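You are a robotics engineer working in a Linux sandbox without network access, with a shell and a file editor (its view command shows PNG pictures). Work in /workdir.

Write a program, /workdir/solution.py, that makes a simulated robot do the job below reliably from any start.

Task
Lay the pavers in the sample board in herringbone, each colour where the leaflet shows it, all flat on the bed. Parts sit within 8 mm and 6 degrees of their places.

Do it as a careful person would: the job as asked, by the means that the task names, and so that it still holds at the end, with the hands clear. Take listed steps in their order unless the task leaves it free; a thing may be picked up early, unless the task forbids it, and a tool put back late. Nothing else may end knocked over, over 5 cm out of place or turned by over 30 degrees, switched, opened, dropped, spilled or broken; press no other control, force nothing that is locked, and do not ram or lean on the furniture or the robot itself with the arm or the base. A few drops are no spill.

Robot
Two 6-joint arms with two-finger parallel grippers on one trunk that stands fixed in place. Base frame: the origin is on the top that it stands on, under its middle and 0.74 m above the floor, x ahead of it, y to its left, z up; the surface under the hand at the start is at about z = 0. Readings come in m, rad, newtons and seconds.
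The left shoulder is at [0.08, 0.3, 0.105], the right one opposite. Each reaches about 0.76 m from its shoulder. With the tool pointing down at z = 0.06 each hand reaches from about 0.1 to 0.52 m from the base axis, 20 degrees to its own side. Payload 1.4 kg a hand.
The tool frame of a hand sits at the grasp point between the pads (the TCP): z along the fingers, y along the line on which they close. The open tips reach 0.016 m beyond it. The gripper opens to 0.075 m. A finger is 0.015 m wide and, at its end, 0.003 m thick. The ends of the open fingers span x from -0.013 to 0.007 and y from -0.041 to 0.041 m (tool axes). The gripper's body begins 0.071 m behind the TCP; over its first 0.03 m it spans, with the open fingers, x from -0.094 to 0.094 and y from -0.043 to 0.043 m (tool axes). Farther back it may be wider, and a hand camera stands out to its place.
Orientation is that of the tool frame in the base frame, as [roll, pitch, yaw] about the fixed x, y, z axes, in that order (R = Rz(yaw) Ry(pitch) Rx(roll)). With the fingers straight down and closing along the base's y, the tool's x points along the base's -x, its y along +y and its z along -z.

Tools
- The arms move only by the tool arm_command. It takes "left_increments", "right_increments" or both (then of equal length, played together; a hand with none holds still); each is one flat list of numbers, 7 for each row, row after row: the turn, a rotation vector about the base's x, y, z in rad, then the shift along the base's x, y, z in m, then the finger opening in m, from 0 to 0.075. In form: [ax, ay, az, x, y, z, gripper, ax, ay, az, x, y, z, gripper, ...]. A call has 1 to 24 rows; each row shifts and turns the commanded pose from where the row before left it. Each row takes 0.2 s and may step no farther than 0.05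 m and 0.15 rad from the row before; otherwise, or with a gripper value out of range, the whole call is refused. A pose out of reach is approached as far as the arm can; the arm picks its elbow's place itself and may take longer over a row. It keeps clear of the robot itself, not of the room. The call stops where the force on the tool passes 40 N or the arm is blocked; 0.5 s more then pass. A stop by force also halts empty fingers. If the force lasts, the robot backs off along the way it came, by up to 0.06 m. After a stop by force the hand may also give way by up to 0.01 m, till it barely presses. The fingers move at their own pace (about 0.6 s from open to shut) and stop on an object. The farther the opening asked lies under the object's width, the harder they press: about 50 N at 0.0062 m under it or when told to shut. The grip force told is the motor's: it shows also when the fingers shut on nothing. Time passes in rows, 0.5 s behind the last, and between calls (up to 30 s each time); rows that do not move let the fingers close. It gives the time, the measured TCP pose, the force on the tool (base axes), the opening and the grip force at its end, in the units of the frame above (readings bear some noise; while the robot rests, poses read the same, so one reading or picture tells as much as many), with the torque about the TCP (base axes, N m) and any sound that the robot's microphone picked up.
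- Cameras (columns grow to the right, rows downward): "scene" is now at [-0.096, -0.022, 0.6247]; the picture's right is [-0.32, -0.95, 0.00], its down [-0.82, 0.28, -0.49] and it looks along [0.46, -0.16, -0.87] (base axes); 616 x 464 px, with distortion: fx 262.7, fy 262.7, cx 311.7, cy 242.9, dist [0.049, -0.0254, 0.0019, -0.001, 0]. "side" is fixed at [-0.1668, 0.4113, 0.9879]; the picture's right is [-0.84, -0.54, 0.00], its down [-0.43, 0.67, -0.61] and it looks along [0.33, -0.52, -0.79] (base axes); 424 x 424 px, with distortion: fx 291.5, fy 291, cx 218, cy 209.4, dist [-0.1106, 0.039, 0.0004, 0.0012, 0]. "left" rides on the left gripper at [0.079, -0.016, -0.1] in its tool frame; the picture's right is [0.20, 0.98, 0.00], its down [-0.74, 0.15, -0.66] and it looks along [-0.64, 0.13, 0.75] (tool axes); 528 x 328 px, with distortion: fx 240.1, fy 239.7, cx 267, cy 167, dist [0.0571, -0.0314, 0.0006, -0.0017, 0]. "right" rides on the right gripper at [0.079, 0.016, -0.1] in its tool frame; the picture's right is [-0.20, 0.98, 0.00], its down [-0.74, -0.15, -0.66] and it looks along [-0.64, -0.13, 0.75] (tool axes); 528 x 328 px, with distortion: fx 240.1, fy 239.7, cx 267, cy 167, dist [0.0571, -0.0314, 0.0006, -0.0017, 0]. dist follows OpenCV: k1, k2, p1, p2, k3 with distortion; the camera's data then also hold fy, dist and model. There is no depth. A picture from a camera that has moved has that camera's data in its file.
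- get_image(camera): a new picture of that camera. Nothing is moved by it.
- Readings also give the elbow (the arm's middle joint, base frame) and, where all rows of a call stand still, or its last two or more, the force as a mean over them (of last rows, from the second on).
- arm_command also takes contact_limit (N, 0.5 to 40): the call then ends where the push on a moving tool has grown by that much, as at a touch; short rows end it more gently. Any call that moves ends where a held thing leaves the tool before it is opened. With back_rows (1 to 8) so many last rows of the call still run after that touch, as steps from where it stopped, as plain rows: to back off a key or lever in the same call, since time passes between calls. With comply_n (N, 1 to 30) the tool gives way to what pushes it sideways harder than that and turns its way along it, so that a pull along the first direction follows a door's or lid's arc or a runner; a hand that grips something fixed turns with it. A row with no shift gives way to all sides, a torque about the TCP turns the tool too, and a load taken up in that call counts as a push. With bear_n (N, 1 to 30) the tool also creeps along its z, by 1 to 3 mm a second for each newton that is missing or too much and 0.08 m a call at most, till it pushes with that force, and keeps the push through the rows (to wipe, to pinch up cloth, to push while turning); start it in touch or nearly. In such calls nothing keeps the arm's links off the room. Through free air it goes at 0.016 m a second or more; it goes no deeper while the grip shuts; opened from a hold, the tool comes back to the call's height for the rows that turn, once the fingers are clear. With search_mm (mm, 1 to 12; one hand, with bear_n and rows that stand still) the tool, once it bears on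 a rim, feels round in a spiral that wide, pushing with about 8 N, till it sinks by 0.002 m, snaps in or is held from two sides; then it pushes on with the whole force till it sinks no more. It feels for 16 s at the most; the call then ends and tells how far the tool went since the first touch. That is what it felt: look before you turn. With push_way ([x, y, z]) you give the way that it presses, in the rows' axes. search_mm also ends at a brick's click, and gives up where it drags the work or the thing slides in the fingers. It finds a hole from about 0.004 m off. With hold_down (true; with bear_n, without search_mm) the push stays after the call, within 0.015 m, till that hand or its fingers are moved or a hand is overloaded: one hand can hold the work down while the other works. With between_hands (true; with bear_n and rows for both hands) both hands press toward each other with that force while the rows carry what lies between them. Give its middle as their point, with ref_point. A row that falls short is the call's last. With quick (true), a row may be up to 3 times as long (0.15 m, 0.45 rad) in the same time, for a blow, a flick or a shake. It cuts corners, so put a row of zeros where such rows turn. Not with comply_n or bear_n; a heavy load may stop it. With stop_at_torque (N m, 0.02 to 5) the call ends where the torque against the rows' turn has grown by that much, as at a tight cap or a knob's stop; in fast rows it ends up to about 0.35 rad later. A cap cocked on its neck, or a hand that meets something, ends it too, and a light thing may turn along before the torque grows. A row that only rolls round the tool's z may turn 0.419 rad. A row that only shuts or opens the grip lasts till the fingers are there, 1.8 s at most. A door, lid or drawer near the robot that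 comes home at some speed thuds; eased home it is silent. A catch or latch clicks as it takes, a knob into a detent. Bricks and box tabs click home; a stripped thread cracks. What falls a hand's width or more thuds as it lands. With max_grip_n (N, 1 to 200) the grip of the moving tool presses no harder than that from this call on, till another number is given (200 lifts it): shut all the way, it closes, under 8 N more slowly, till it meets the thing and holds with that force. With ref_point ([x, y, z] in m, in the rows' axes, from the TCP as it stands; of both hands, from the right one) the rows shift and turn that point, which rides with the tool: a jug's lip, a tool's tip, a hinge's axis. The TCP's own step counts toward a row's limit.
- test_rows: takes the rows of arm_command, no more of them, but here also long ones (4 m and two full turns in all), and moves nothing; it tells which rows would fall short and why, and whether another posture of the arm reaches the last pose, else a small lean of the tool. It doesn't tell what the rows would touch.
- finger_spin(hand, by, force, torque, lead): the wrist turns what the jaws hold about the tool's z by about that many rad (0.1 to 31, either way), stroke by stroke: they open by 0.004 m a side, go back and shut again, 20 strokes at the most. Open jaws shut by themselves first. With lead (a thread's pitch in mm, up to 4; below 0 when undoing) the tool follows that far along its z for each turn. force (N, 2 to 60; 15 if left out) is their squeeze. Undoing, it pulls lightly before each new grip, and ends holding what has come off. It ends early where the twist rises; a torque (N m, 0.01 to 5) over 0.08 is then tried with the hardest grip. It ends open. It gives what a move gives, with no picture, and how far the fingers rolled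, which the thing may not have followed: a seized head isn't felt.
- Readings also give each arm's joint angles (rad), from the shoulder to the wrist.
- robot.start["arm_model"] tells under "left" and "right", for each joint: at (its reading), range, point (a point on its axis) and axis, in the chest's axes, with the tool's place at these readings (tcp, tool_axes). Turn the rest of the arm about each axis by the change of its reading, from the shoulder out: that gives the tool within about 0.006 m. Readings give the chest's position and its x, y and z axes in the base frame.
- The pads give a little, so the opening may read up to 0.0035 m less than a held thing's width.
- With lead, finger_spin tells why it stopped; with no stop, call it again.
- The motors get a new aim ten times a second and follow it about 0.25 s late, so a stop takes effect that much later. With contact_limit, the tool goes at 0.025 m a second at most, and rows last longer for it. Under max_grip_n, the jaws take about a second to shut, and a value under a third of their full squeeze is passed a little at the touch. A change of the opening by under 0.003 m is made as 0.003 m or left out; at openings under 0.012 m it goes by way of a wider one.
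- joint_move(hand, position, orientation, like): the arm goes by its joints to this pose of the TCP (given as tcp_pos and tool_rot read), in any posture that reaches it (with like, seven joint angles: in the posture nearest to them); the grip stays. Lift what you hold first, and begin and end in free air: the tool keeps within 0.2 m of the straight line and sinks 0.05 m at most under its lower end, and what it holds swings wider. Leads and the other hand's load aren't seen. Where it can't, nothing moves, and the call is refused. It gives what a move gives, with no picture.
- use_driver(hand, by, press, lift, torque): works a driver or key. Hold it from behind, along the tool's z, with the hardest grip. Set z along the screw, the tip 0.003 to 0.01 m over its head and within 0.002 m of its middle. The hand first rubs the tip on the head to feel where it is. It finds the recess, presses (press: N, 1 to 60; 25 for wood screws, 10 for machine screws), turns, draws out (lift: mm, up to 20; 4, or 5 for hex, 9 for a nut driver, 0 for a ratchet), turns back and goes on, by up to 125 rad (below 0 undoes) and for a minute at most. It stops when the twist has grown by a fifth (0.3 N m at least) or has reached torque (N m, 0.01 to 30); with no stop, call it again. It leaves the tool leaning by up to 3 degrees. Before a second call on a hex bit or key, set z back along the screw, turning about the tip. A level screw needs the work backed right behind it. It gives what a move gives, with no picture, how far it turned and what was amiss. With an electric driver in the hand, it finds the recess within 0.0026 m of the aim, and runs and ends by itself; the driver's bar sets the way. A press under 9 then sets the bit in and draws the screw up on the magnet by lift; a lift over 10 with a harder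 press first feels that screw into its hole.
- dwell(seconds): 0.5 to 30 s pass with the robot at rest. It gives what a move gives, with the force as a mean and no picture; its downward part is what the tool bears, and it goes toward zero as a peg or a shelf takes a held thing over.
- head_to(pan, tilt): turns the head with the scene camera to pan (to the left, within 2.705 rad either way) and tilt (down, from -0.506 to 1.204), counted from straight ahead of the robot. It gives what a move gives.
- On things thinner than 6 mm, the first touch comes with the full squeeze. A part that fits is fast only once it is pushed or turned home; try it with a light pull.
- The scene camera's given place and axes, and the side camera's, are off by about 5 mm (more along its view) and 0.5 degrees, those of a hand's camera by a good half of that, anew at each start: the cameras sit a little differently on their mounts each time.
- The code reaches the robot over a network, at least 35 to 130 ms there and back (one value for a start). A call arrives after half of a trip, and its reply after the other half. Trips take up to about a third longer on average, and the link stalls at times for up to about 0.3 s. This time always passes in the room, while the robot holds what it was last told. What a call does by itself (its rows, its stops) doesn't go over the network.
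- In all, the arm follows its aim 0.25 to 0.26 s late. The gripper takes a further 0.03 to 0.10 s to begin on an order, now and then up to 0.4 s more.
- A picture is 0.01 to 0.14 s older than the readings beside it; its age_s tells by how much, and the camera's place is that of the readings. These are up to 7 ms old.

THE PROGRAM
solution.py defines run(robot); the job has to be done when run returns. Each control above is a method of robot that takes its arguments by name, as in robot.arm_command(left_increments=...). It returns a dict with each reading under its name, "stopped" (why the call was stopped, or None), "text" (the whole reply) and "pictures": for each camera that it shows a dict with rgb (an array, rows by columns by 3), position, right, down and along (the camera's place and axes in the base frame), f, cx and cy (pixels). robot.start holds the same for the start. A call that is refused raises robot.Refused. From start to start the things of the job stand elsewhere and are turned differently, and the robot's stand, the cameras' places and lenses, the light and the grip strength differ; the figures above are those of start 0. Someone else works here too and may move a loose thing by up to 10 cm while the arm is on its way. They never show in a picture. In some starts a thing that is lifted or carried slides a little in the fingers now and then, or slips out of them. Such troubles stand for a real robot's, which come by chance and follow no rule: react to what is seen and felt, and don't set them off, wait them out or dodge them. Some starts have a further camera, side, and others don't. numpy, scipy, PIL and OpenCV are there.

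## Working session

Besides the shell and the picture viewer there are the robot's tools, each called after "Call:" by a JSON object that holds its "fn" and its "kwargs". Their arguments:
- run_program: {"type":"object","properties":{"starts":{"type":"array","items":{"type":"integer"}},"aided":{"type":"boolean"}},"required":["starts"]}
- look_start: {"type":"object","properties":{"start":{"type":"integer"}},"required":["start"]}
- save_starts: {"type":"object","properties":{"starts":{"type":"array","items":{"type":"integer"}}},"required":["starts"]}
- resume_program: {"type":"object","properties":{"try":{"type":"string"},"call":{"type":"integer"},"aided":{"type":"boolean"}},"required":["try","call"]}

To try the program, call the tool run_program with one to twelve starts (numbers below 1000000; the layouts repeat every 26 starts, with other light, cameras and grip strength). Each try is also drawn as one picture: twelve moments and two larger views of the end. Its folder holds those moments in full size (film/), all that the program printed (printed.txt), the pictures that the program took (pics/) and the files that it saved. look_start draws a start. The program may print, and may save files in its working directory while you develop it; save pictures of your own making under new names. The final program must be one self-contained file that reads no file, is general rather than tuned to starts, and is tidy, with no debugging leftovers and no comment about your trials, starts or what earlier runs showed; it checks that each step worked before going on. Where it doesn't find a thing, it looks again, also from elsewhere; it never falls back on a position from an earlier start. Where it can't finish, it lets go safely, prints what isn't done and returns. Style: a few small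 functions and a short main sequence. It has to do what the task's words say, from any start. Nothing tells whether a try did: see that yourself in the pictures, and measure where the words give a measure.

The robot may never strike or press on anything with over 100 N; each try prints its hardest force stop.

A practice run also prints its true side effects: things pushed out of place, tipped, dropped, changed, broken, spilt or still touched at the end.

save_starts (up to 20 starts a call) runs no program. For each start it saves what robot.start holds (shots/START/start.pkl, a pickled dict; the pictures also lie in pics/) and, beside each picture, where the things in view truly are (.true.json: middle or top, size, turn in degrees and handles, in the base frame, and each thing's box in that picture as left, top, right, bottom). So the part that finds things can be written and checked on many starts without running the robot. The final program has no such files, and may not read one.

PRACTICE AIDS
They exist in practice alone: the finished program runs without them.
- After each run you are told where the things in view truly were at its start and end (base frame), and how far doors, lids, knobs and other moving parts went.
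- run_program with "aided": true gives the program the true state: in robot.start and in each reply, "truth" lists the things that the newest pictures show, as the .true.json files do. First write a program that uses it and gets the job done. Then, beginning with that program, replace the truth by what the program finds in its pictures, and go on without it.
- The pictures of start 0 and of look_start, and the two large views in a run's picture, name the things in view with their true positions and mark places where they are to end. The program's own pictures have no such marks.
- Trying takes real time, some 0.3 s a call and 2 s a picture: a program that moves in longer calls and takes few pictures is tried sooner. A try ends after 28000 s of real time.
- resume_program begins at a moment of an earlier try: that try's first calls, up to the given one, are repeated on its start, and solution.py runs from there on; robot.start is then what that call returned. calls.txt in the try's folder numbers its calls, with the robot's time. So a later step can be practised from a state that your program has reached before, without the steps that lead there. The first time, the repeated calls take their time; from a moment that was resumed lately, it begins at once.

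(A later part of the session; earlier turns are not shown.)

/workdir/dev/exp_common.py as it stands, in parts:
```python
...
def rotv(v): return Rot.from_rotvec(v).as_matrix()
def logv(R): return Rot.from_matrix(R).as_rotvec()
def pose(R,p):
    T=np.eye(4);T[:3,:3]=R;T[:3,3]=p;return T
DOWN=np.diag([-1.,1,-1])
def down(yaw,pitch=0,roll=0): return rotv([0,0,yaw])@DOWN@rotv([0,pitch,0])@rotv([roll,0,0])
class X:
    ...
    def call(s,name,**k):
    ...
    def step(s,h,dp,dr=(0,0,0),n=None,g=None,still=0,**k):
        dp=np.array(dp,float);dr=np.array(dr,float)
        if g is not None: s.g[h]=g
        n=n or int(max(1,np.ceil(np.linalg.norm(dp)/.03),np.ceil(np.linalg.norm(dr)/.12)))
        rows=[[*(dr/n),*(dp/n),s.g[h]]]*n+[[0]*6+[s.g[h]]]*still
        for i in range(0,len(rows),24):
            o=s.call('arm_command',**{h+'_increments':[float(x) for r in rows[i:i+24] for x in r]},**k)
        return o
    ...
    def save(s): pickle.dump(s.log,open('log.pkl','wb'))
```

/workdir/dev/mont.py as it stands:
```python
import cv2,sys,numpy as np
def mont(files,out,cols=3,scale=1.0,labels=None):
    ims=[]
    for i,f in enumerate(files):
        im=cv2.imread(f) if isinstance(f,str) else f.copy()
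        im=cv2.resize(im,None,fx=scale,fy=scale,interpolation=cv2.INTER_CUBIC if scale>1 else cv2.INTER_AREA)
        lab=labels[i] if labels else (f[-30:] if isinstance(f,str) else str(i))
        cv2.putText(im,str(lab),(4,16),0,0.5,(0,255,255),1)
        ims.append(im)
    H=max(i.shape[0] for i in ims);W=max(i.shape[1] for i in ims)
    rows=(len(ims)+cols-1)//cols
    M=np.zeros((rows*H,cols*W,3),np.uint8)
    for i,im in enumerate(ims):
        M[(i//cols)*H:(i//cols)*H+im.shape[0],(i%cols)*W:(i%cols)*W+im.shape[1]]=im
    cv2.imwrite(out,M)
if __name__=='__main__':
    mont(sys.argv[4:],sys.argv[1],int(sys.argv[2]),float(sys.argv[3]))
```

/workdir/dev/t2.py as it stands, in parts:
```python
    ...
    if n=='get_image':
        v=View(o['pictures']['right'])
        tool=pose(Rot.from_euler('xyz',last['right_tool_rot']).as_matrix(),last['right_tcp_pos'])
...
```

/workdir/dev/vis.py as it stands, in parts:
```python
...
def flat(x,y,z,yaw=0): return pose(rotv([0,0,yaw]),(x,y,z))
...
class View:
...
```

View /tmp/a.png

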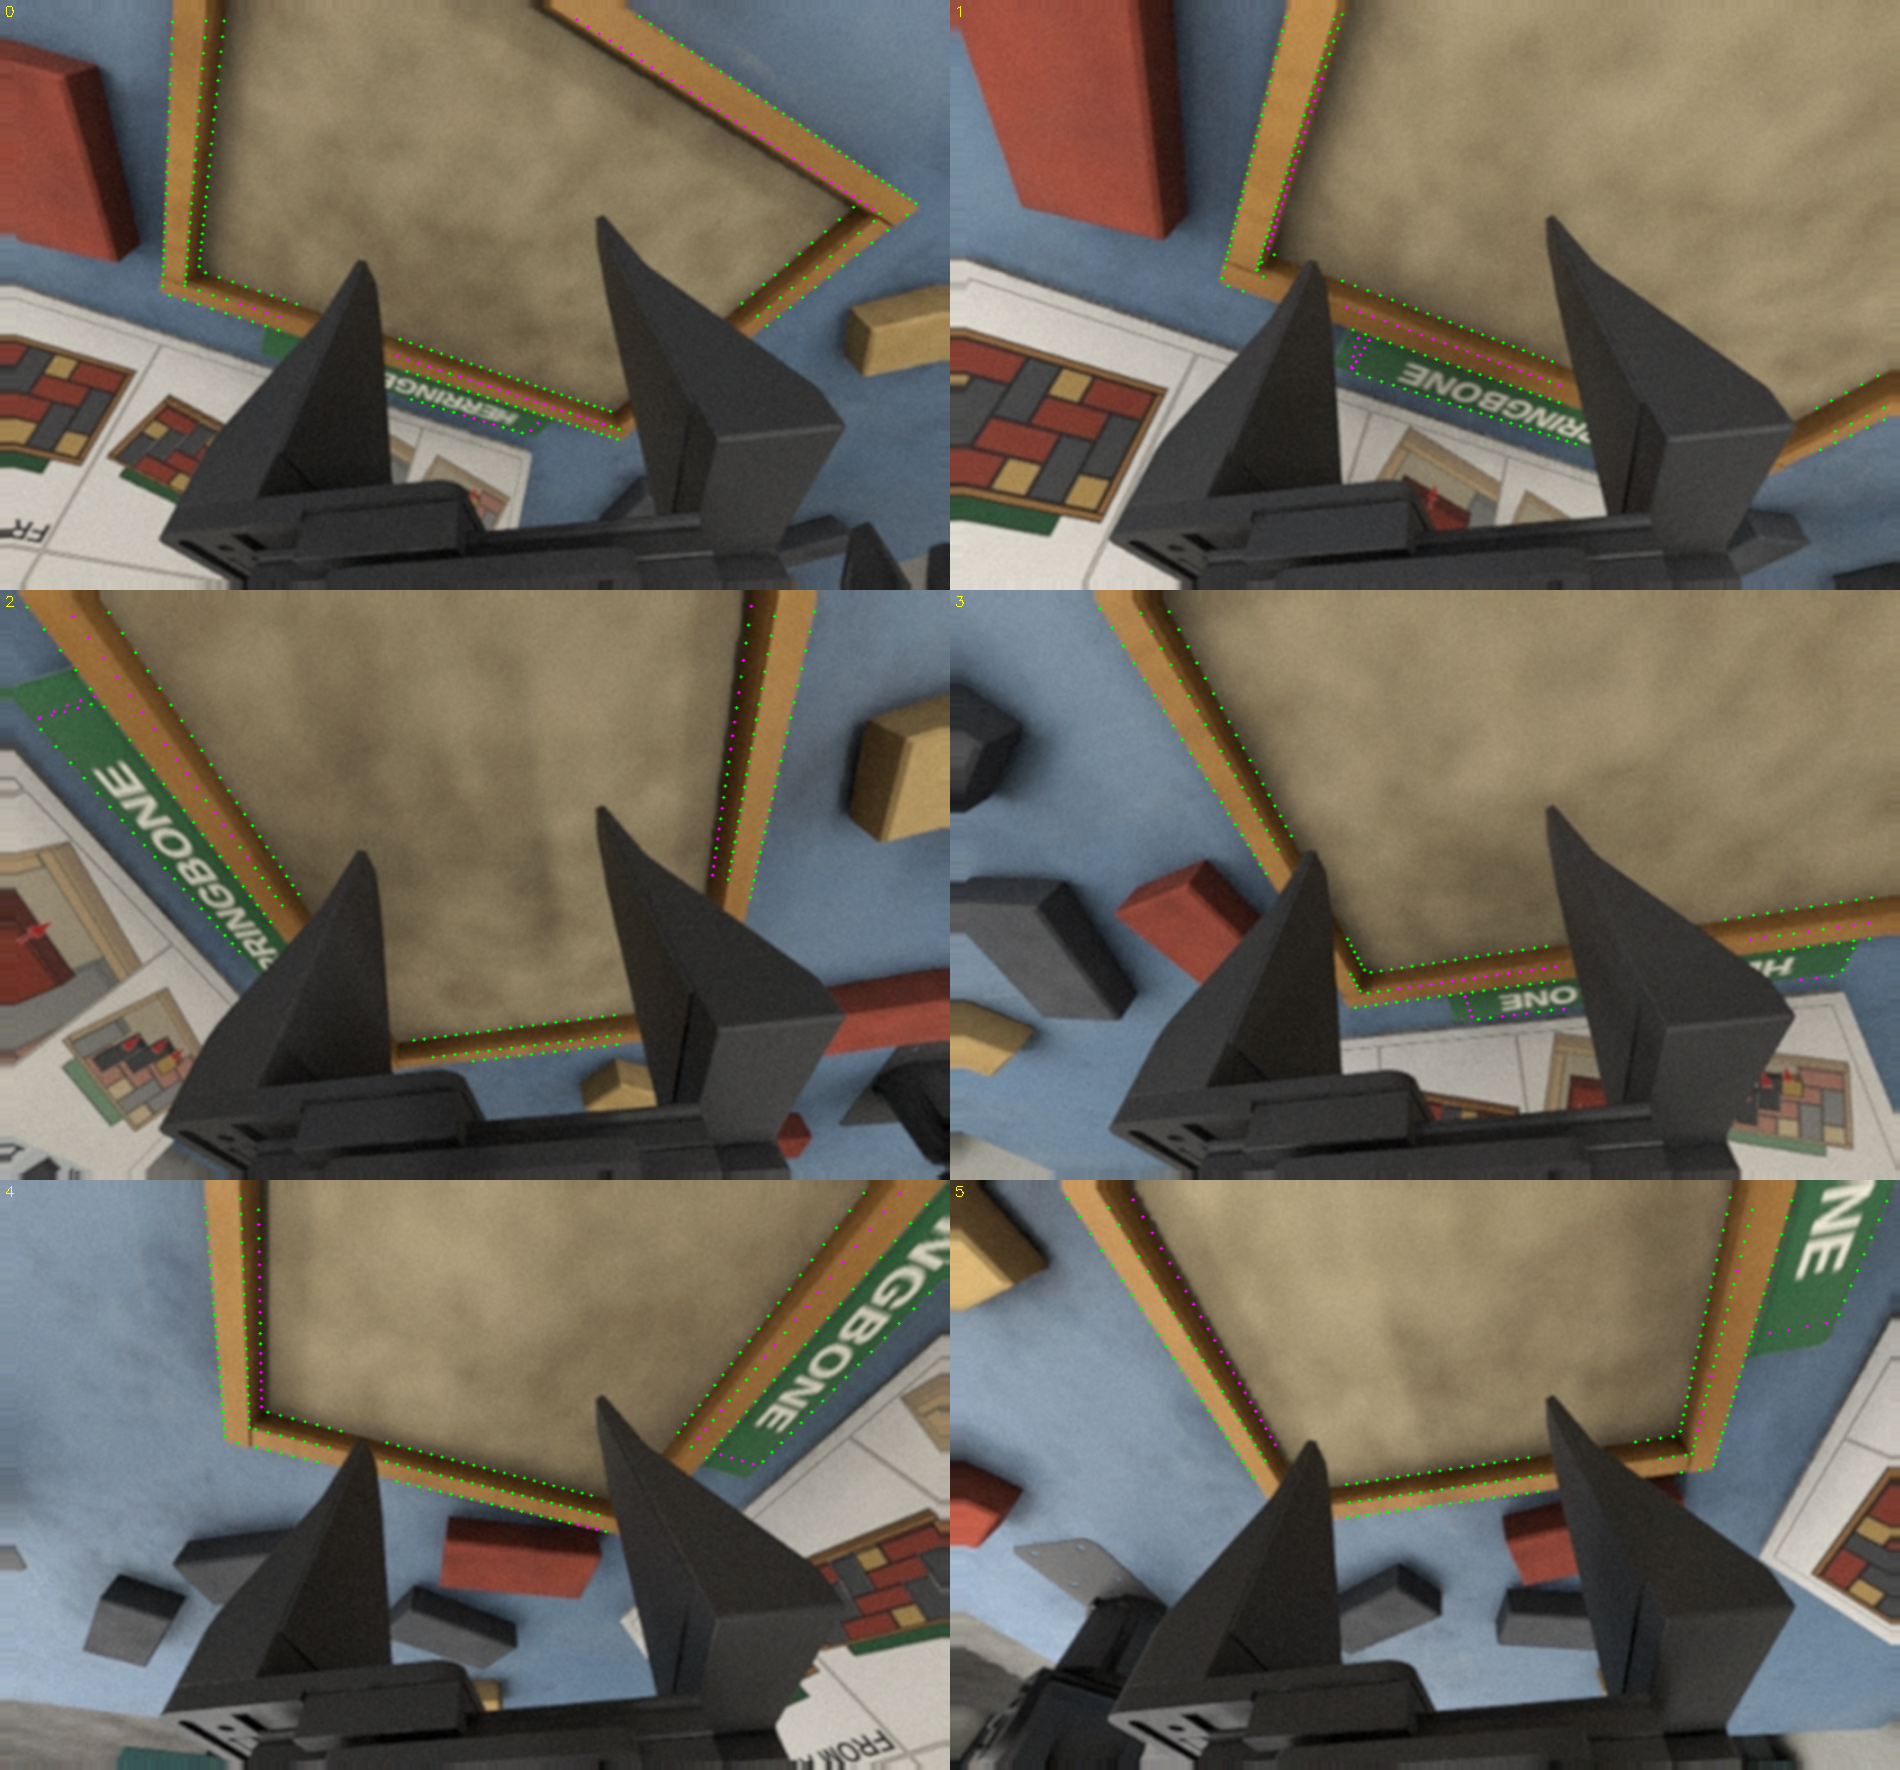

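```bash
cd /workdir; cat > dev/mot.py <<'E'
SIDE={'left':1,'right':-1}
WRIST=np.array([.044,0,.1663])
def Rz(a): return rotv([0,0,a])
def wrap(a,p=2*np.pi): return (a+p/2)%p-p/2
def base_of(h): return np.array([.06,.3*SIDE[h],0])
def stance(h,T):
    W=T[:3,3]-T[:3,:3]@WRIST-base_of(h);yaw=np.arctan2(W[1],W[0])
    M=Rz(-yaw)@T[:3,:3]@DOWN
    return np.array([yaw,np.hypot(*W[:2]),T[2,3],np.arctan2(M[0,2],M[2,2]),-np.arcsin(np.clip(M[1,2],-1,1)),np.arctan2(M[1,0],M[1,1])])
def tool_pose(h,u):
    R=Rz(u[0])@rotv([0,u[3],0])@rotv([u[4],0,0])@Rz(u[5])@DOWN
    p=base_of(h)+Rz(u[0])@[u[1],0,0]+R@WRIST;p[2]=u[2]
    return pose(R,p)
def joints(h,u):
    T=tool_pose(h,u);z=u[2]-(T[:3,:3]@WRIST)[2]
    a=u[1]+.074*np.sin(u[3])-.02;b=z+.074*np.cos(u[3])-.105
    c=(a*a+b*b-.264**2-.2522**2)/(2*.264*.2522)
    if abs(c)>=1: return None
    bend=np.arccos(c);sh=np.arctan2(a,b)-np.arctan2(.2522*np.sin(bend),.264+.2522*c);el=bend+.2402
    return np.array([u[0],sh,el,u[3]+np.pi-sh-el,u[4],u[5]])
def stance_of(h,q):
    fore=q[1]+q[2]-.2402;ph=q[1]+q[2]+q[3]-np.pi
    r=.02+.264*np.sin(q[1])+.2522*np.sin(fore)-.074*np.sin(ph);z=.105+.264*np.cos(q[1])+.2522*np.cos(fore)-.074*np.cos(ph)
    u=np.array([q[0],r,0,ph,q[4],q[5]]);u[2]=z+(tool_pose(h,u)[:3,:3]@WRIST)[2];return u
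def read_joints(h,o):
    q=np.delete(np.array(o[h+'_joint angles']),2);s=SIDE[h]
    return np.array([-s*q[0],q[1],q[2],q[3],s*(q[4]-np.pi/2),s*q[5]])
def follow(x,h,Ts,g=None,still=0,**k):
    if g is not None: x.g[h]=g
    rows=[[*logv(b[:3,:3]@a[:3,:3].T),*(b[:3,3]-a[:3,3]),x.g[h]] for a,b in zip(Ts,Ts[1:])]+[[0]*6+[x.g[h]]]*still
    for i in range(0,len(rows),24):
        o=x.call('arm_command',**{h+'_increments':[float(v) for r in rows[i:i+24] for v in r]},**k)
        for a in o:
            if 'reach' in a or 'short' in a: print(a,o[a])
    return o
def sweep(h,u0,u1,step=.03):
    Ts=[tool_pose(h,u0+(u1-u0)*t) for t in np.linspace(0,1,9)]
    n=int(np.ceil(8*max(max(np.linalg.norm(b[:3,3]-a[:3,3])/step,np.linalg.norm(logv(b[:3,:3]@a[:3,:3].T))/.13) for a,b in zip(Ts,Ts[1:]))))
    return [tool_pose(h,u0+(u1-u0)*t) for t in np.linspace(0,1,max(n,1)+1)]
def goto(x,h,T,step=.03,**k): return follow(x,h,sweep(h,stance(h,x.T(h)),stance(h,T) if T.ndim==2 else T,step),**k)
E
cat > dev/t3.py <<'E'
import sys,pickle;sys.path.insert(0,'dev')
exec(open('dev/exp_common.py').read());exec(open('dev/mot.py').read())
np.set_printoptions(precision=4,suppress=True,linewidth=160)
L=pickle.load(open('runs/004_start19/log.pkl','rb'))
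for n,k,o in L[5:30]:
  if n=='arm_command':
    for h in ('right','left')[:1+(o['clock']<5)]:
        T=pose(Rot.from_euler('xyz',o[h+'_tool_rot']).as_matrix(),o[h+'_tcp_pos']);u=stance(h,T);q=joints(h,u)
        print(h,q-read_joints(h,o),abs(tool_pose(h,stance_of(h,q))-T).max())
E
python3 dev/t3.py | head -8
cat > dev/exp2.py <<'E'
def run(robot):
    x=X(robot);h='right'
    np.set_printoptions(precision=4,suppress=True,linewidth=160)
    def rep(t,o=None):
        o=x.last;print(t,o['clock'],o[h+'_tcp_pos'],o[h+'_tool_rot'],o[h+'_contact_force'],o[h+'_opening'],o[h+'_finger_force'])
    def go(T,n=2,**k):
        for i in range(n): goto(x,h,T,**k)
    def pic(c=h): return x.call('get_image',camera=c)
    try:
        B=flat(.386,-.017,0,np.radians(-89))@flat(0,-.0165,0)
        for g in (.075,.06,.05,.0,.075):
            x.step(h,[0,0,0],g=g,still=1);rep('open');pic()
        for (px,py,yaw),depth,slot in [((.436,-.242,11),.008,(.104,-.078,0)),((.42,-.348,-16),.006,(.026,-.052,90)),((.272,-.31,29),.011,(.078,0,90))]:
            R=down(np.radians(yaw))
            go(pose(R,[px,py,.10]),1);go(pose(R,[px,py,.06]));pic()
            go(pose(R,[px,py,.025-depth+.016]),3);rep('at');pic()
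            x.step(h,[0,0,0],g=0.0,still=1);rep('shut');pic()
            x.step(h,[0,0,.06],n=4);rep('lifted');pic()
            S=B@flat(slot[0],slot[1],0,np.radians(slot[2]));y=np.arctan2(S[1,0],S[0,0]);y=wrap(y-.7,np.pi)+.7
            go(pose(down(y),[S[0,3],S[1,3],.10]),1);pic();pic('scene')
            go(pose(down(y),[S[0,3],S[1,3],.035+.005+.025-depth+.016]),4);rep('hover');pic()
            x.step(h,[0,0,-(.005+.025-depth-.002)],n=6);rep('down');pic()
            x.step(h,[0,0,0],g=.058,still=1);rep('released');pic()
            x.step(h,[0,0,.06],n=4);x.step(h,[0,0,0],g=.075);o=pic()
            print([t for t in o['truth'] if 'paver' in t['name']])
    finally: x.save()
E
cat > dev/mk.sh <<'E'
#!/bin/bash
cd /workdir; { cat dev/exp_common.py; echo "def flat(x,y,z,yaw=0): return pose(rotv([0,0,yaw]),(x,y,z))"; cat dev/mot.py $1; } > solution.py
E
chmod +x dev/mk.sh; dev/mk.sh dev/exp2.py
```

```text
right [ 0.0006 -0.0007 -0.0005  0.0003  0.0002 -0.    ] 2.220446049250313e-16
left [-0.0008  0.0011 -0.0015  0.0019 -0.0009  0.0004] 1.1102230246251565e-16
right [-0.0009  0.0009 -0.0026  0.0013  0.0008  0.0005] 6.574601973952099e-16
right [ 0.     -0.0014  0.001  -0.0016 -0.001   0.0005] 5.620504062164855e-16
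right [ 0.0007 -0.0003  0.0016 -0.0002 -0.0002 -0.0001] 2.220446049250313e-16
right [ 0.0004  0.0012 -0.0013 -0.0002  0.     -0.0009] 2.220446049250313e-16
right [ 0.0008  0.0014 -0.002   0.0017  0.0002 -0.0012] 4.440892098500626e-16
right [-0.0002 -0.0017 -0.0001  0.0001  0.0002 -0.0001] 4.440892098500626e-16
```

Call:
{"fn": "run_program", "kwargs": {"starts": [19], "aided": true}}

```text
start 19: the program ran to its end; ended at 71 s after 91 calls; force stops 0; side effects: none; picture: runs/005_start19/film.png
truly, at the start (base frame, m): sample board middle [0.386, -0.017, 0.013], turned -89.0 degrees; clay paver middle [0.148, 0.17, 0.013], turned -174.0 degrees; clay paver middle [0.042, -0.12, 0.013], turned 121.0 degrees; clay paver middle [0.292, 0.531, 0.013], turned 179.0 degrees; clay paver middle [0.436, -0.242, 0.013], turned 11.0 degrees; clay paver middle [0.191, 0.38, 0.013], turned -1.0 degrees; clay paver middle [0.272, -0.31, 0.013], turned 29.0 degrees; clay paver middle [0.569, 0.496, 0.013], turned -15.0 degrees; clay paver middle [0.168, -0.431, 0.013], turned 71.0 degrees; clay paver middle [0.594, 0.277, 0.013], turned 14.0 degrees; clay paver middle [0.42, -0.348, 0.013], turned -16.0 degrees; half paver middle [0.181, -0.02, 0.013], turned -81.0 degrees; half paver middle [0.109, 0.03, 0.013], turned 1.0 degrees; half paver middle [0.309, 0.249, 0.013], turned 51.0 degrees; half paver middle [0.488, -0.48, 0.013], turned -152.0 degrees; leaflet middle [0.655, -0.09, 0.133], turned -91.0 degrees
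truly, at the end (base frame, m): sample board middle [0.386, -0.017, 0.013], turned -89.0 degrees; clay paver middle [0.148, 0.17, 0.013], turned -174.0 degrees; clay paver middle [0.042, -0.12, 0.013], turned 121.0 degrees; clay paver middle [0.292, 0.531, 0.013], turned 179.0 degrees; clay paver middle [0.297, -0.119, 0.025], turned 90.0 degrees; clay paver middle [0.191, 0.38, 0.013], turned -1.0 degrees; clay paver middle [0.375, -0.094, 0.025], turned -3.0 degrees; clay paver middle [0.569, 0.496, 0.013], turned -15.0 degrees; clay paver middle [0.168, -0.431, 0.013], turned 71.0 degrees; clay paver middle [0.594, 0.277, 0.013], turned 14.0 degrees; clay paver middle [0.321, -0.04, 0.025], turned -4.0 degrees; half paver middle [0.181, -0.02, 0.013], turned -81.0 degrees; half paver middle [0.109, 0.03, 0.013], turned 1.0 degrees; half paver middle [0.309, 0.249, 0.013], turned 51.0 degrees; half paver middle [0.488, -0.48, 0.013], turned -152.0 degrees; leaflet middle [0.655, -0.09, 0.133], turned -91.0 degrees
0.0, 0.025]}]
at 55.6 [0.2745, -0.3096, 0.0282] [-3.135, 0.009, -2.639] [1.3, 0.9, 0.9] 0.0745 0.1
shut 57.4 [0.274, -0.3096, 0.0282] [-3.138, 0.009, -2.643] [0.0, -0.3, 2.0] 0.0496 59.4
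lifted 58.8 [0.2718, -0.3085, 0.0747] [3.129, -0.011, -2.641] [0.5, 0.4, -3.5] 0.0496 58.5
hover 64.9 [0.3708, -0.0958, 0.0675] [-3.14, 0.0, -3.117] [-2.5, -1.0, -3.3] 0.0496 59.1
down 66.7 [0.3728, -0.0953, 0.0607] [3.138, 0.01, -3.108] [4.3, 0.0, 6.8] 0.0496 58.9
released 68.8 [0.3731, -0.0964, 0.0609] [3.138, 0.011, -3.112] [-0.3, 0.2, 0.2] 0.0576 0.1
[{'name': 'clay paver', 'centre': [0.148, 0.17, 0.013], 'size': [0.102, 0.05, 0.025], 'yaw': -174.0, 'tilt': 0, 'foot_top_z': [0.0, 0.025]}, {'name': 'clay paver', 'centre': [0.042, -0.12, 0.013], 'size': [0.102, 0.05, 0.025], 'yaw': 121.0, 'tilt': 0, 'foot_top_z': [0.0, 0.025]}, {'name': 'clay paver', 'centre': [0.292, 0.531, 0.013], 'size': [0.102, 0.05, 0.025], 'yaw': 179.0, 'tilt': 0, 'foot_top_z': [0.0, 0.025]}, {'name': 'clay paver', 'centre': [0.297, -0.119, 0.025], 'size': [0.102, 0.05, 0.025], 'yaw': 90.0, 'tilt': 0, 'foot_top_z': [0.012, 0.037]}, {'name': 'clay paver', 'centre': [0.191, 0.38, 0.013], 'size': [0.102, 0.05, 0.025], 'yaw': -1.0, 'tilt': 0, 'foot_top_z': [0.0, 0.025]}, {'name': 'clay paver', 'centre': [0.375, -0.094, 0.025], 'size': [0.102, 0.05, 0.025], 'yaw': -3.0, 'tilt': 0, 'foot_top_z': [0.012, 0.037]}, {'name': 'clay paver', 'centre': [0.569, 0.496, 0.013], 'size': [0.102, 0.05, 0.025], 'yaw': -15.0, 'tilt': 0, 'foot_top_z': [0.0, 0.025]}, {'name': 'clay paver', 'centre': [0.168, -0.431, 0.013], 'size': [0.102, 0.05, 0.025], 'yaw': 71.0, 'tilt': 0, 'foot_top_z': [0.0, 0.025]}, {'name': 'clay paver', 'centre': [0.594, 0.277, 0.013], 'size': [0.102, 0.05, 0.025], 'yaw': 14.0, 'tilt': 0, 'foot_top_z': [0.0, 0.025]}, {'name': 'clay paver', 'centre': [0.321, -0.04, 0.025], 'size': [0.102, 0.05, 0.025], 'yaw': -4.0, 'tilt': 0, 'foot_top_z': [0.012, 0.037]}, {'name': 'half paver', 'centre': [0.181,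 -0.02, 0.013], 'size': [0.05, 0.05, 0.025], 'yaw': -81.0, 'tilt': 0, 'foot_top_z': [0.0, 0.025]}, {'name': 'half paver', 'centre': [0.109, 0.03, 0.013], 'size': [0.05, 0.05, 0.025], 'yaw': 1.0, 'tilt': 0, 'foot_top_z': [0.0, 0.025]}, {'name': 'half paver', 'centre': [0.309, 0.249, 0.013], 'size': [0.05, 0.05, 0.025], 'yaw': 51.0, 'tilt': 0, 'foot_top_z': [0.0, 0.025]}, {'name': 'half paver', 'centre': [0.488, -0.48, 0.013], 'size': [0.05, 0.05, 0.025], 'yaw': -152.0, 'tilt': 0, 'foot_top_z': [0.0, 0.025]}]
```

```bash
cd /workdir; grep -v "^\[" runs/005_start19/printed.txt; ls runs/005_start19/pics/*.png | xargs -n1 basename | tr '\n' ' '; f=($(ls runs/005_start19/pics/*right.png)); python3 dev/mont.py /tmp/a.png 3 1.1 ${f[4]} ${f[@]:6:9} ${f[@]:20:1} ${f[@]:29:1} ${f[@]:30:3}
```

```text
open 1.0 [0.3985, -0.2941, 0.1233] [3.131, -0.014, 3.136] [-0.7, 0.1, -0.5] 0.075 0.0
open 2.2 [0.3985, -0.294, 0.1233] [3.131, -0.014, 3.138] [0.2, 0.4, 0.4] 0.06 0.1
open 3.4 [0.3985, -0.2939, 0.1233] [3.131, -0.014, 3.138] [-0.4, 0.1, -0.8] 0.0499 0.1
open 4.8 [0.3985, -0.2941, 0.1233] [3.131, -0.014, 3.138] [0.5, 0.0, 0.2] 0.0 41.5
open 6.2 [0.3985, -0.2939, 0.1233] [3.131, -0.014, 3.138] [0.0, -0.1, 0.3] 0.0748 0.0
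at 11.7 [0.4366, -0.2416, 0.0308] [-3.138, 0.005, -2.944] [-1.4, 0.6, 0.0] 0.0748 0.1
shut 13.5 [0.4365, -0.241, 0.0303] [-3.14, 0.004, -2.944] [0.4, -0.4, 2.1] 0.0495 59.2
lifted 14.9 [0.4363, -0.2415, 0.0734] [-3.14, -0.014, -2.944] [-2.1, -1.0, -2.9] 0.0495 59.1
hover 21.1 [0.2943, -0.1216, 0.0726] [-3.136, 0.003, -1.544] [2.0, 1.2, -1.1] 0.0495 59.0
down 22.9 [0.2932, -0.1225, 0.0601] [-3.133, 0.007, -1.546] [0.5, 1.4, -1.2] 0.0495 59.4
released 24.1 [0.2942, -0.1234, 0.0601] [-3.126, 0.004, -1.548] [1.9, 1.8, 0.7] 0.0574 0.1
at 34.4 [0.4216, -0.3477, 0.0311] [3.138, 0.0, 2.859] [2.3, 0.3, -0.1] 0.0745 0.1
shut 36.1 [0.4211, -0.3482, 0.0312] [3.141, -0.002, 2.86] [1.0, 0.0, -0.3] 0.0496 59.2
lifted 37.5 [0.4214, -0.3479, 0.0757] [-3.138, -0.023, 2.86] [0.7, -0.4, -3.6] 0.0496 58.8
hover 43.6 [0.319, -0.0442, 0.077] [3.135, 0.012, -3.135] [-2.3, -1.7, -3.7] 0.0496 59.0
down 45.4 [0.3223, -0.0391, 0.0676] [3.112, 0.025, -3.131] [0.2, 1.4, 1.0] 0.0496 58.6
released 46.4 [0.3214, -0.0398, 0.0649] [3.114, 0.021, -3.132] [0.6, 1.4, 0.4] 0.0576 0.1
at 55.6 [0.2745, -0.3096, 0.0282] [-3.135, 0.009, -2.639] [1.3, 0.9, 0.9] 0.0745 0.1
shut 57.4 [0.274, -0.3096, 0.0282] [-3.138, 0.009, -2.643] [0.0, -0.3, 2.0] 0.0496 59.4
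lifted 58.8 [0.2718, -0.3085, 0.0747] [3.129, -0.011, -2.641] [0.5, 0.4, -3.5] 0.0496 58.5
hover 64.9 [0.3708, -0.0958, 0.0675] [-3.14, 0.0, -3.117] [-2.5, -1.0, -3.3] 0.0496 59.1
down 66.7 [0.3728, -0.0953, 0.0607] [3.138, 0.01, -3.108] [4.3, 0.0, 6.8] 0.0496 58.9
released 68.8 [0.3731, -0.0964, 0.0609] [3.138, 0.011, -3.112] [-0.3, 0.2, 0.2] 0.0576 0.1
000_left.png 000_right.png 000_scene.png 000_side.png 002_right.png 004_right.png 006_right.png 008_right.png 011_right.png 015_right.png 020_right.png 022_right.png 024_right.png 027_right.png 028_scene.png 033_right.png 036_right.png 038_right.png 041_right.png 046_right.png 050_right.png 053_right.png 055_right.png 057_right.png 058_scene.png 063_right.png 065_right.png 068_right.png 071_right.png 076_right.png 080_right.png 083_right.png 085_right.png 087_right.png 088_scene.png 093_right.png 096_right.png 098_right.png 101_right.png 
```

View /tmp/a.png

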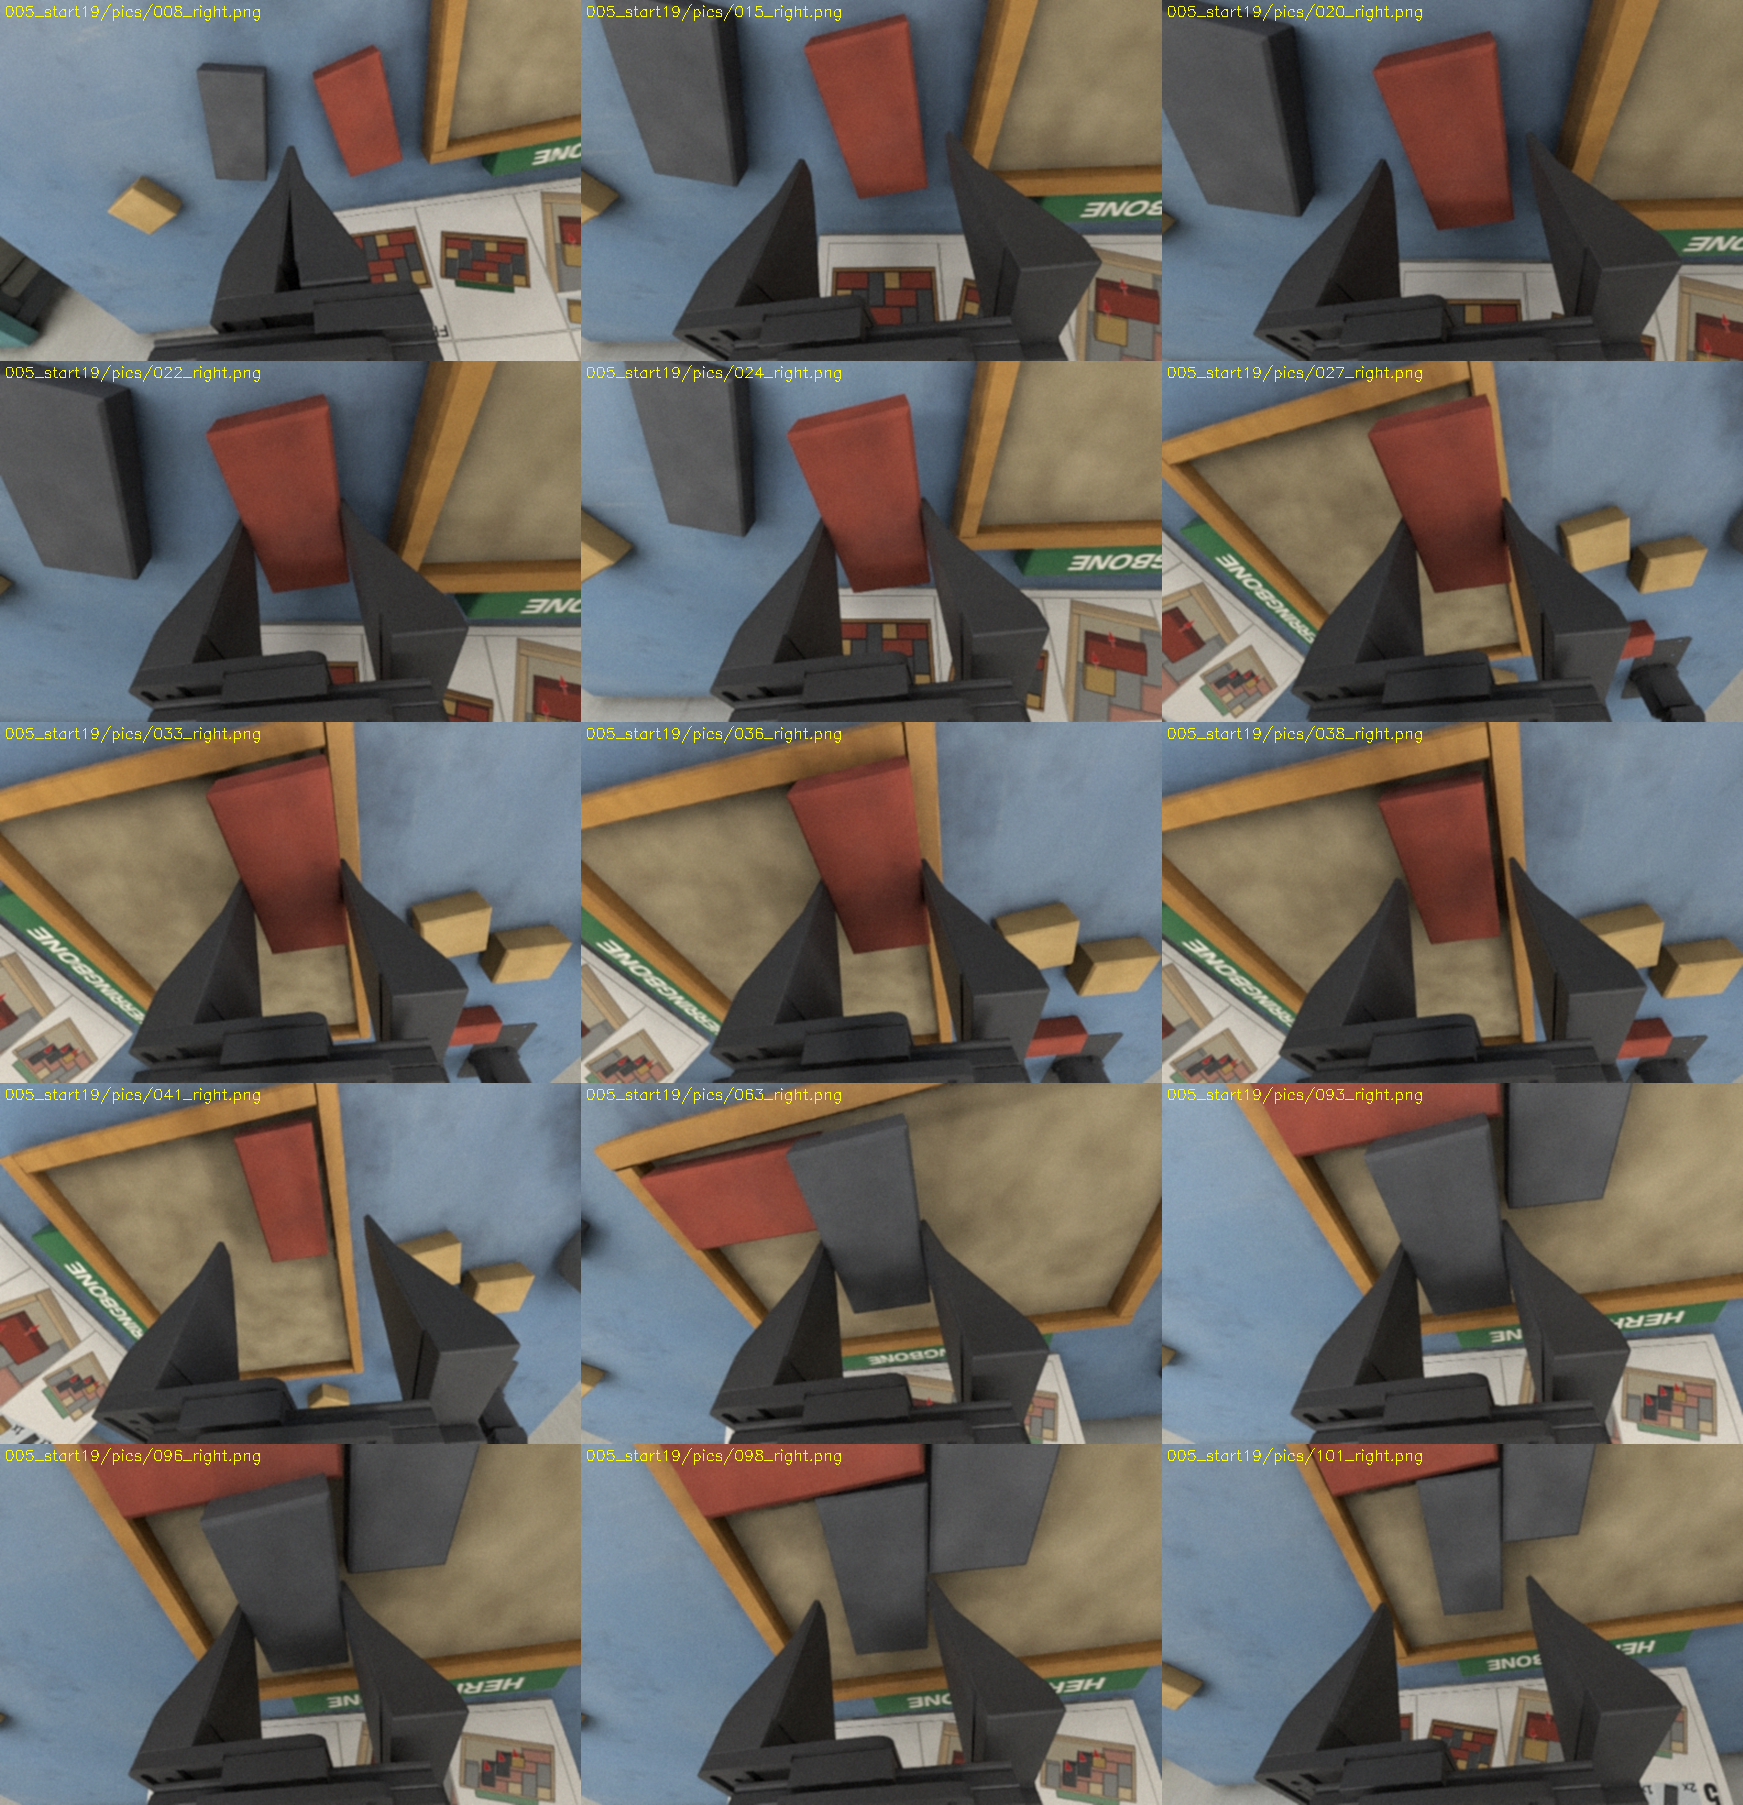

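```bash
cd /workdir; cat > dev/t4.py <<'E'
import sys,pickle;sys.path.insert(0,'dev')
exec(open('dev/exp_common.py').read());exec(open('dev/mot.py').read())
np.set_printoptions(precision=0,suppress=True,linewidth=200,formatter={'float':lambda v:'%6.0f'%v})
L=pickle.load(open(sys.argv[1]+'/log.pkl','rb'));h=sys.argv[2]
def TT(o): return pose(Rot.from_euler('xyz',o[h+'_tool_rot']).as_matrix(),o[h+'_tcp_pos'])
C=TT(L[0][2]);qp=joints(h,stance(h,C));qcp=qp
for n,k,o in L[1:]:
  if n=='arm_command':
    for r in np.reshape(k[h+'_increments'],(-1,7)):
        C=pose(rotv(r[:3])@C[:3,:3],C[:3,3]+r[3:6])
    q=joints(h,stance(h,TT(o)));qc=joints(h,stance(h,C))
    if qc is None: continue
    print('%5.1f'%o['clock'],'dcmd',(qc-qcp)*1e3,'dq',(q-qp)*1e3,'lag',(qc-q)*1e3,'%.0f'%o[h+'_finger_force']);qp=q;qcp=qc
E
python3 dev/t4.py runs/005_start19 right | sed -n 5,50p
```

```text
  6.2 dcmd [     0      0      0      0      0      0] dq [     1      0     -0     -0      0     -1] lag [    -2      2     -3      3      0     -0] 0
  7.4 dcmd [   146    170   -171    -13    -11     49] dq [   140    155   -156     -8     -0     34] lag [     5     16    -17     -3    -11     15] 0
  8.3 dcmd [     6     14    145   -165    -10     16] dq [     2     17    114   -140     -9     20] lag [     8     13     14    -28    -12     11] 0
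  9.2 dcmd [     4     -2     30    -24     -2     -4] dq [     2      1     31    -39      0     -1] lag [    10     10     12    -13    -14      7] 0
 10.0 dcmd [     2     13     80    -83     -2     -3] dq [     4      6     80    -74     -6     -1] lag [     8     18     12    -22    -10      5] 0
 10.7 dcmd [    -2      6      3    -10      4     -2] dq [     1      5      3    -22     -1      0] lag [     5     18     12    -10     -5      2] 0
 11.7 dcmd [    -3      0      1     12      5     -3] dq [    -0     -1     10     -2      2      0] lag [     2     19      2      4     -2     -1] 0
 13.5 dcmd [     0      0      0      0      0      0] dq [     1      1     -0     -0      2     -1] lag [     2     18      3      4     -4     -0] 59
 14.9 dcmd [     0    -25   -198    224      0      0] dq [    -1     -2   -166    186     -1      1] lag [     2     -6    -29     41     -3     -1] 59
 17.8 dcmd [   608   -444    517    -91     -1    782] dq [   607   -423    484    -54      6    761] lag [     4    -28      4      4    -11     21] 59
 18.9 dcmd [    -6     -7    126   -142     -4     29] dq [    -1     -5    124   -122      1     36] lag [    -1    -29      6    -16    -15     13] 59
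 19.6 dcmd [    -4      2     -1    -20     -5     -8] dq [    -3      0      1    -32     -1      1] lag [    -2    -28      4     -4    -19      4] 58
 20.4 dcmd [    -1      1     -3     13     -4     -9] dq [    -0      0     -0      1     -3      0] lag [    -3    -27      1      8    -20     -5] 59
 21.1 dcmd [    -1      1     -3     12     -1     -9] dq [     1     -1      0      4     -2     -2] lag [    -5    -26     -2     16    -19    -12] 59
 22.9 dcmd [     0     16     62    -78      0      0] dq [    -0      1     49    -55      1     -2] lag [    -5    -11     11     -7    -20    -11] 59
 24.1 dcmd [     0      0      0      0      0      0] dq [    -1     -2      3     -4     -7     -1] lag [    -4     -9      8     -3    -13     -9] 0
 25.6 dcmd [     0    -30   -204    235      0      0] dq [    -1    -22   -185    211     -2     -1] lag [    -3    -17    -12     21    -11     -9] 0
 26.5 dcmd [     0      0      0      0      0      0] dq [     2     -1     -1     17     -2      0] lag [    -5    -16    -11      4     -9     -9] 0
 30.2 dcmd [  -899    379   -463     97     -4   -974] dq [  -901    343   -459     89    -12   -960] lag [    -3     20    -16     12     -1    -23] 0
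 31.2 dcmd [   -10     21    172   -171     24     -2] dq [    -6     15    158   -146     11    -11] lag [    -6     26     -1    -13     12    -13] 0
 32.0 dcmd [    -3      5     15    -25     13      9] dq [    -3      6     11    -27     12      0] lag [    -7     25      3    -11     13     -5] 0
 32.9 dcmd [    -0     18     75    -88      1      9] dq [    -2     26     73    -82      6      2] lag [    -5     18      5    -17      8      2] 0
 33.6 dcmd [     1    -10      7     -8     -5      7] dq [     0      0      6    -18      0      3] lag [    -4      7      6     -7      2      6] 0
 34.4 dcmd [     1    -11      1     10     -6      4] dq [     1     -2      2     -1     -2      1] lag [    -3     -2      5      4     -1      9] 0
 36.1 dcmd [     0      0      0      0      0      0] dq [    -0      1     -1      3     -3      1] lag [    -3     -3      6      1      1      8] 59
 37.5 dcmd [     0    -29   -195    224      0      0] dq [     1     -3   -170    194     -1     -1] lag [    -5    -29    -19     31      3      9] 59
 40.5 dcmd [   861    -74     11     41     -9   -562] dq [   855    -63    -10     49     -2   -530] lag [     1    -40      2     23     -4    -23] 58
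 41.3 dcmd [    -3    -15    127   -111      2    -23] dq [     1    -26    133    -76     -1    -28] lag [    -2    -30     -4    -12     -0    -17] 59
 42.1 dcmd [    -4     14     -9    -36      4      5] dq [    -1      1     -1    -43      1     -6] lag [    -5    -17    -12     -4      3     -6] 59
 42.8 dcmd [    -3     13    -11     10      4     11] dq [    -0      1     -1     -0      0      2] lag [    -7     -4    -22      6      7      3] 59
 43.6 dcmd [    -2     13    -10     10      3      9] dq [    -4      0     -2      1      1     -0] lag [    -6      8    -31     16     10     12] 59
 45.4 dcmd [     0      9     74    -83      0      0] dq [     1      4     30    -59      9      3] lag [    -7     14     13     -8      0      9] 59
 46.4 dcmd [     0      0      0      0      0      0] dq [    -0      1     10     -7      1     -1] lag [    -6     13      3     -2     -1      9] 0
 47.8 dcmd [     0     -7   -228    235      0      0] dq [    -2      1   -204    204      0      2] lag [    -5      5    -21     30     -1      8] 0
 48.8 dcmd [     0      0      0      0      0      0] dq [     1     -1     -2     19     -0     -0] lag [    -6      6    -18     10     -1      8] 0
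 51.5 dcmd [  -656   -559    752   -174     -6   1152] dq [  -658   -541    721   -153    -11   1129] lag [    -4    -12     12    -11      4     31] 0
 52.5 dcmd [     0     10    163   -182      3     24] dq [    -2     -3    171   -169      2     47] lag [    -2      1      4    -25      5      8] 0
 53.3 dcmd [     3     13     -8    -14      1    -23] dq [     3      4      1    -29     -1     -2] lag [    -1     10     -5    -11      7    -14] 0
 54.1 dcmd [     0     50     77   -112      2    -21] dq [    -1     47     67    -94      1    -17] lag [    -0     12      5    -28      8    -18] 0
 54.8 dcmd [     1      2     10    -18      1     -5] dq [     2      3      4    -33     -1    -11] lag [    -0     12     11    -13      9    -12] 0
 55.6 dcmd [    -0     -0      6     15      2      6] dq [     2      2     10     -2     -0      1] lag [    -2     10      7      3     11     -7] 0
 57.4 dcmd [     0      0      0      0      0      0] dq [    -2     -0      0      1      3     -2] lag [     0     10      7      2      9     -5] 59
 58.8 dcmd [     0    -71   -181    252      0      0] dq [     1    -42   -150    216      6      1] lag [    -1    -19    -25     37      3     -6] 58
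 61.4 dcmd [   483    605   -855    236    -13   -967] dq [   477    578   -854    235     -4   -939] lag [     5      8    -26     38     -6    -33] 59
 62.5 dcmd [     1     17    121   -113     -2    -23] dq [     1     19     95    -70     -6    -43] lag [     5      7     -0     -5     -1    -13] 59
 63.2 dcmd [     0      1     21    -41      4     21] dq [     0      3     11    -41      1     -0] lag [     5      5     10     -6      2      8] 59
```

```bash
cd /workdir; cat > dev/t5.py <<'E'
import sys,pickle;sys.path.insert(0,'dev')
from vis import *;from mont import mont;from truth import *
L=pickle.load(open('runs/005_start19/log.pkl','rb'))
P=[o['pictures']['right'] for n,k,o in L if n=='get_image' and 'right' in o['pictures']]
ims=[]
for p in (P[0],P[3]):
    v=View(p);im=(255*(v.rgb/255)**.6).astype(np.uint8)[100:,60:490,::-1]
    im=cv2.resize(im,None,fx=4,fy=4,interpolation=cv2.INTER_CUBIC)
    for u in range(60,490,20): cv2.line(im,((u-60)*4+2,0),((u-60)*4+2,8),(0,255,255));cv2.putText(im,str(u),((u-60)*4-10,20),0,.4,(0,255,255))
    for w in range(100,328,20): cv2.putText(im,'- '+str(w),(0,(w-100)*4+5),0,.4,(0,255,255))
    ims.append(im)
cv2.imwrite('/tmp/a.png',np.vstack(ims))
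E
python3 dev/t5.py
```

```text
(no output)
```

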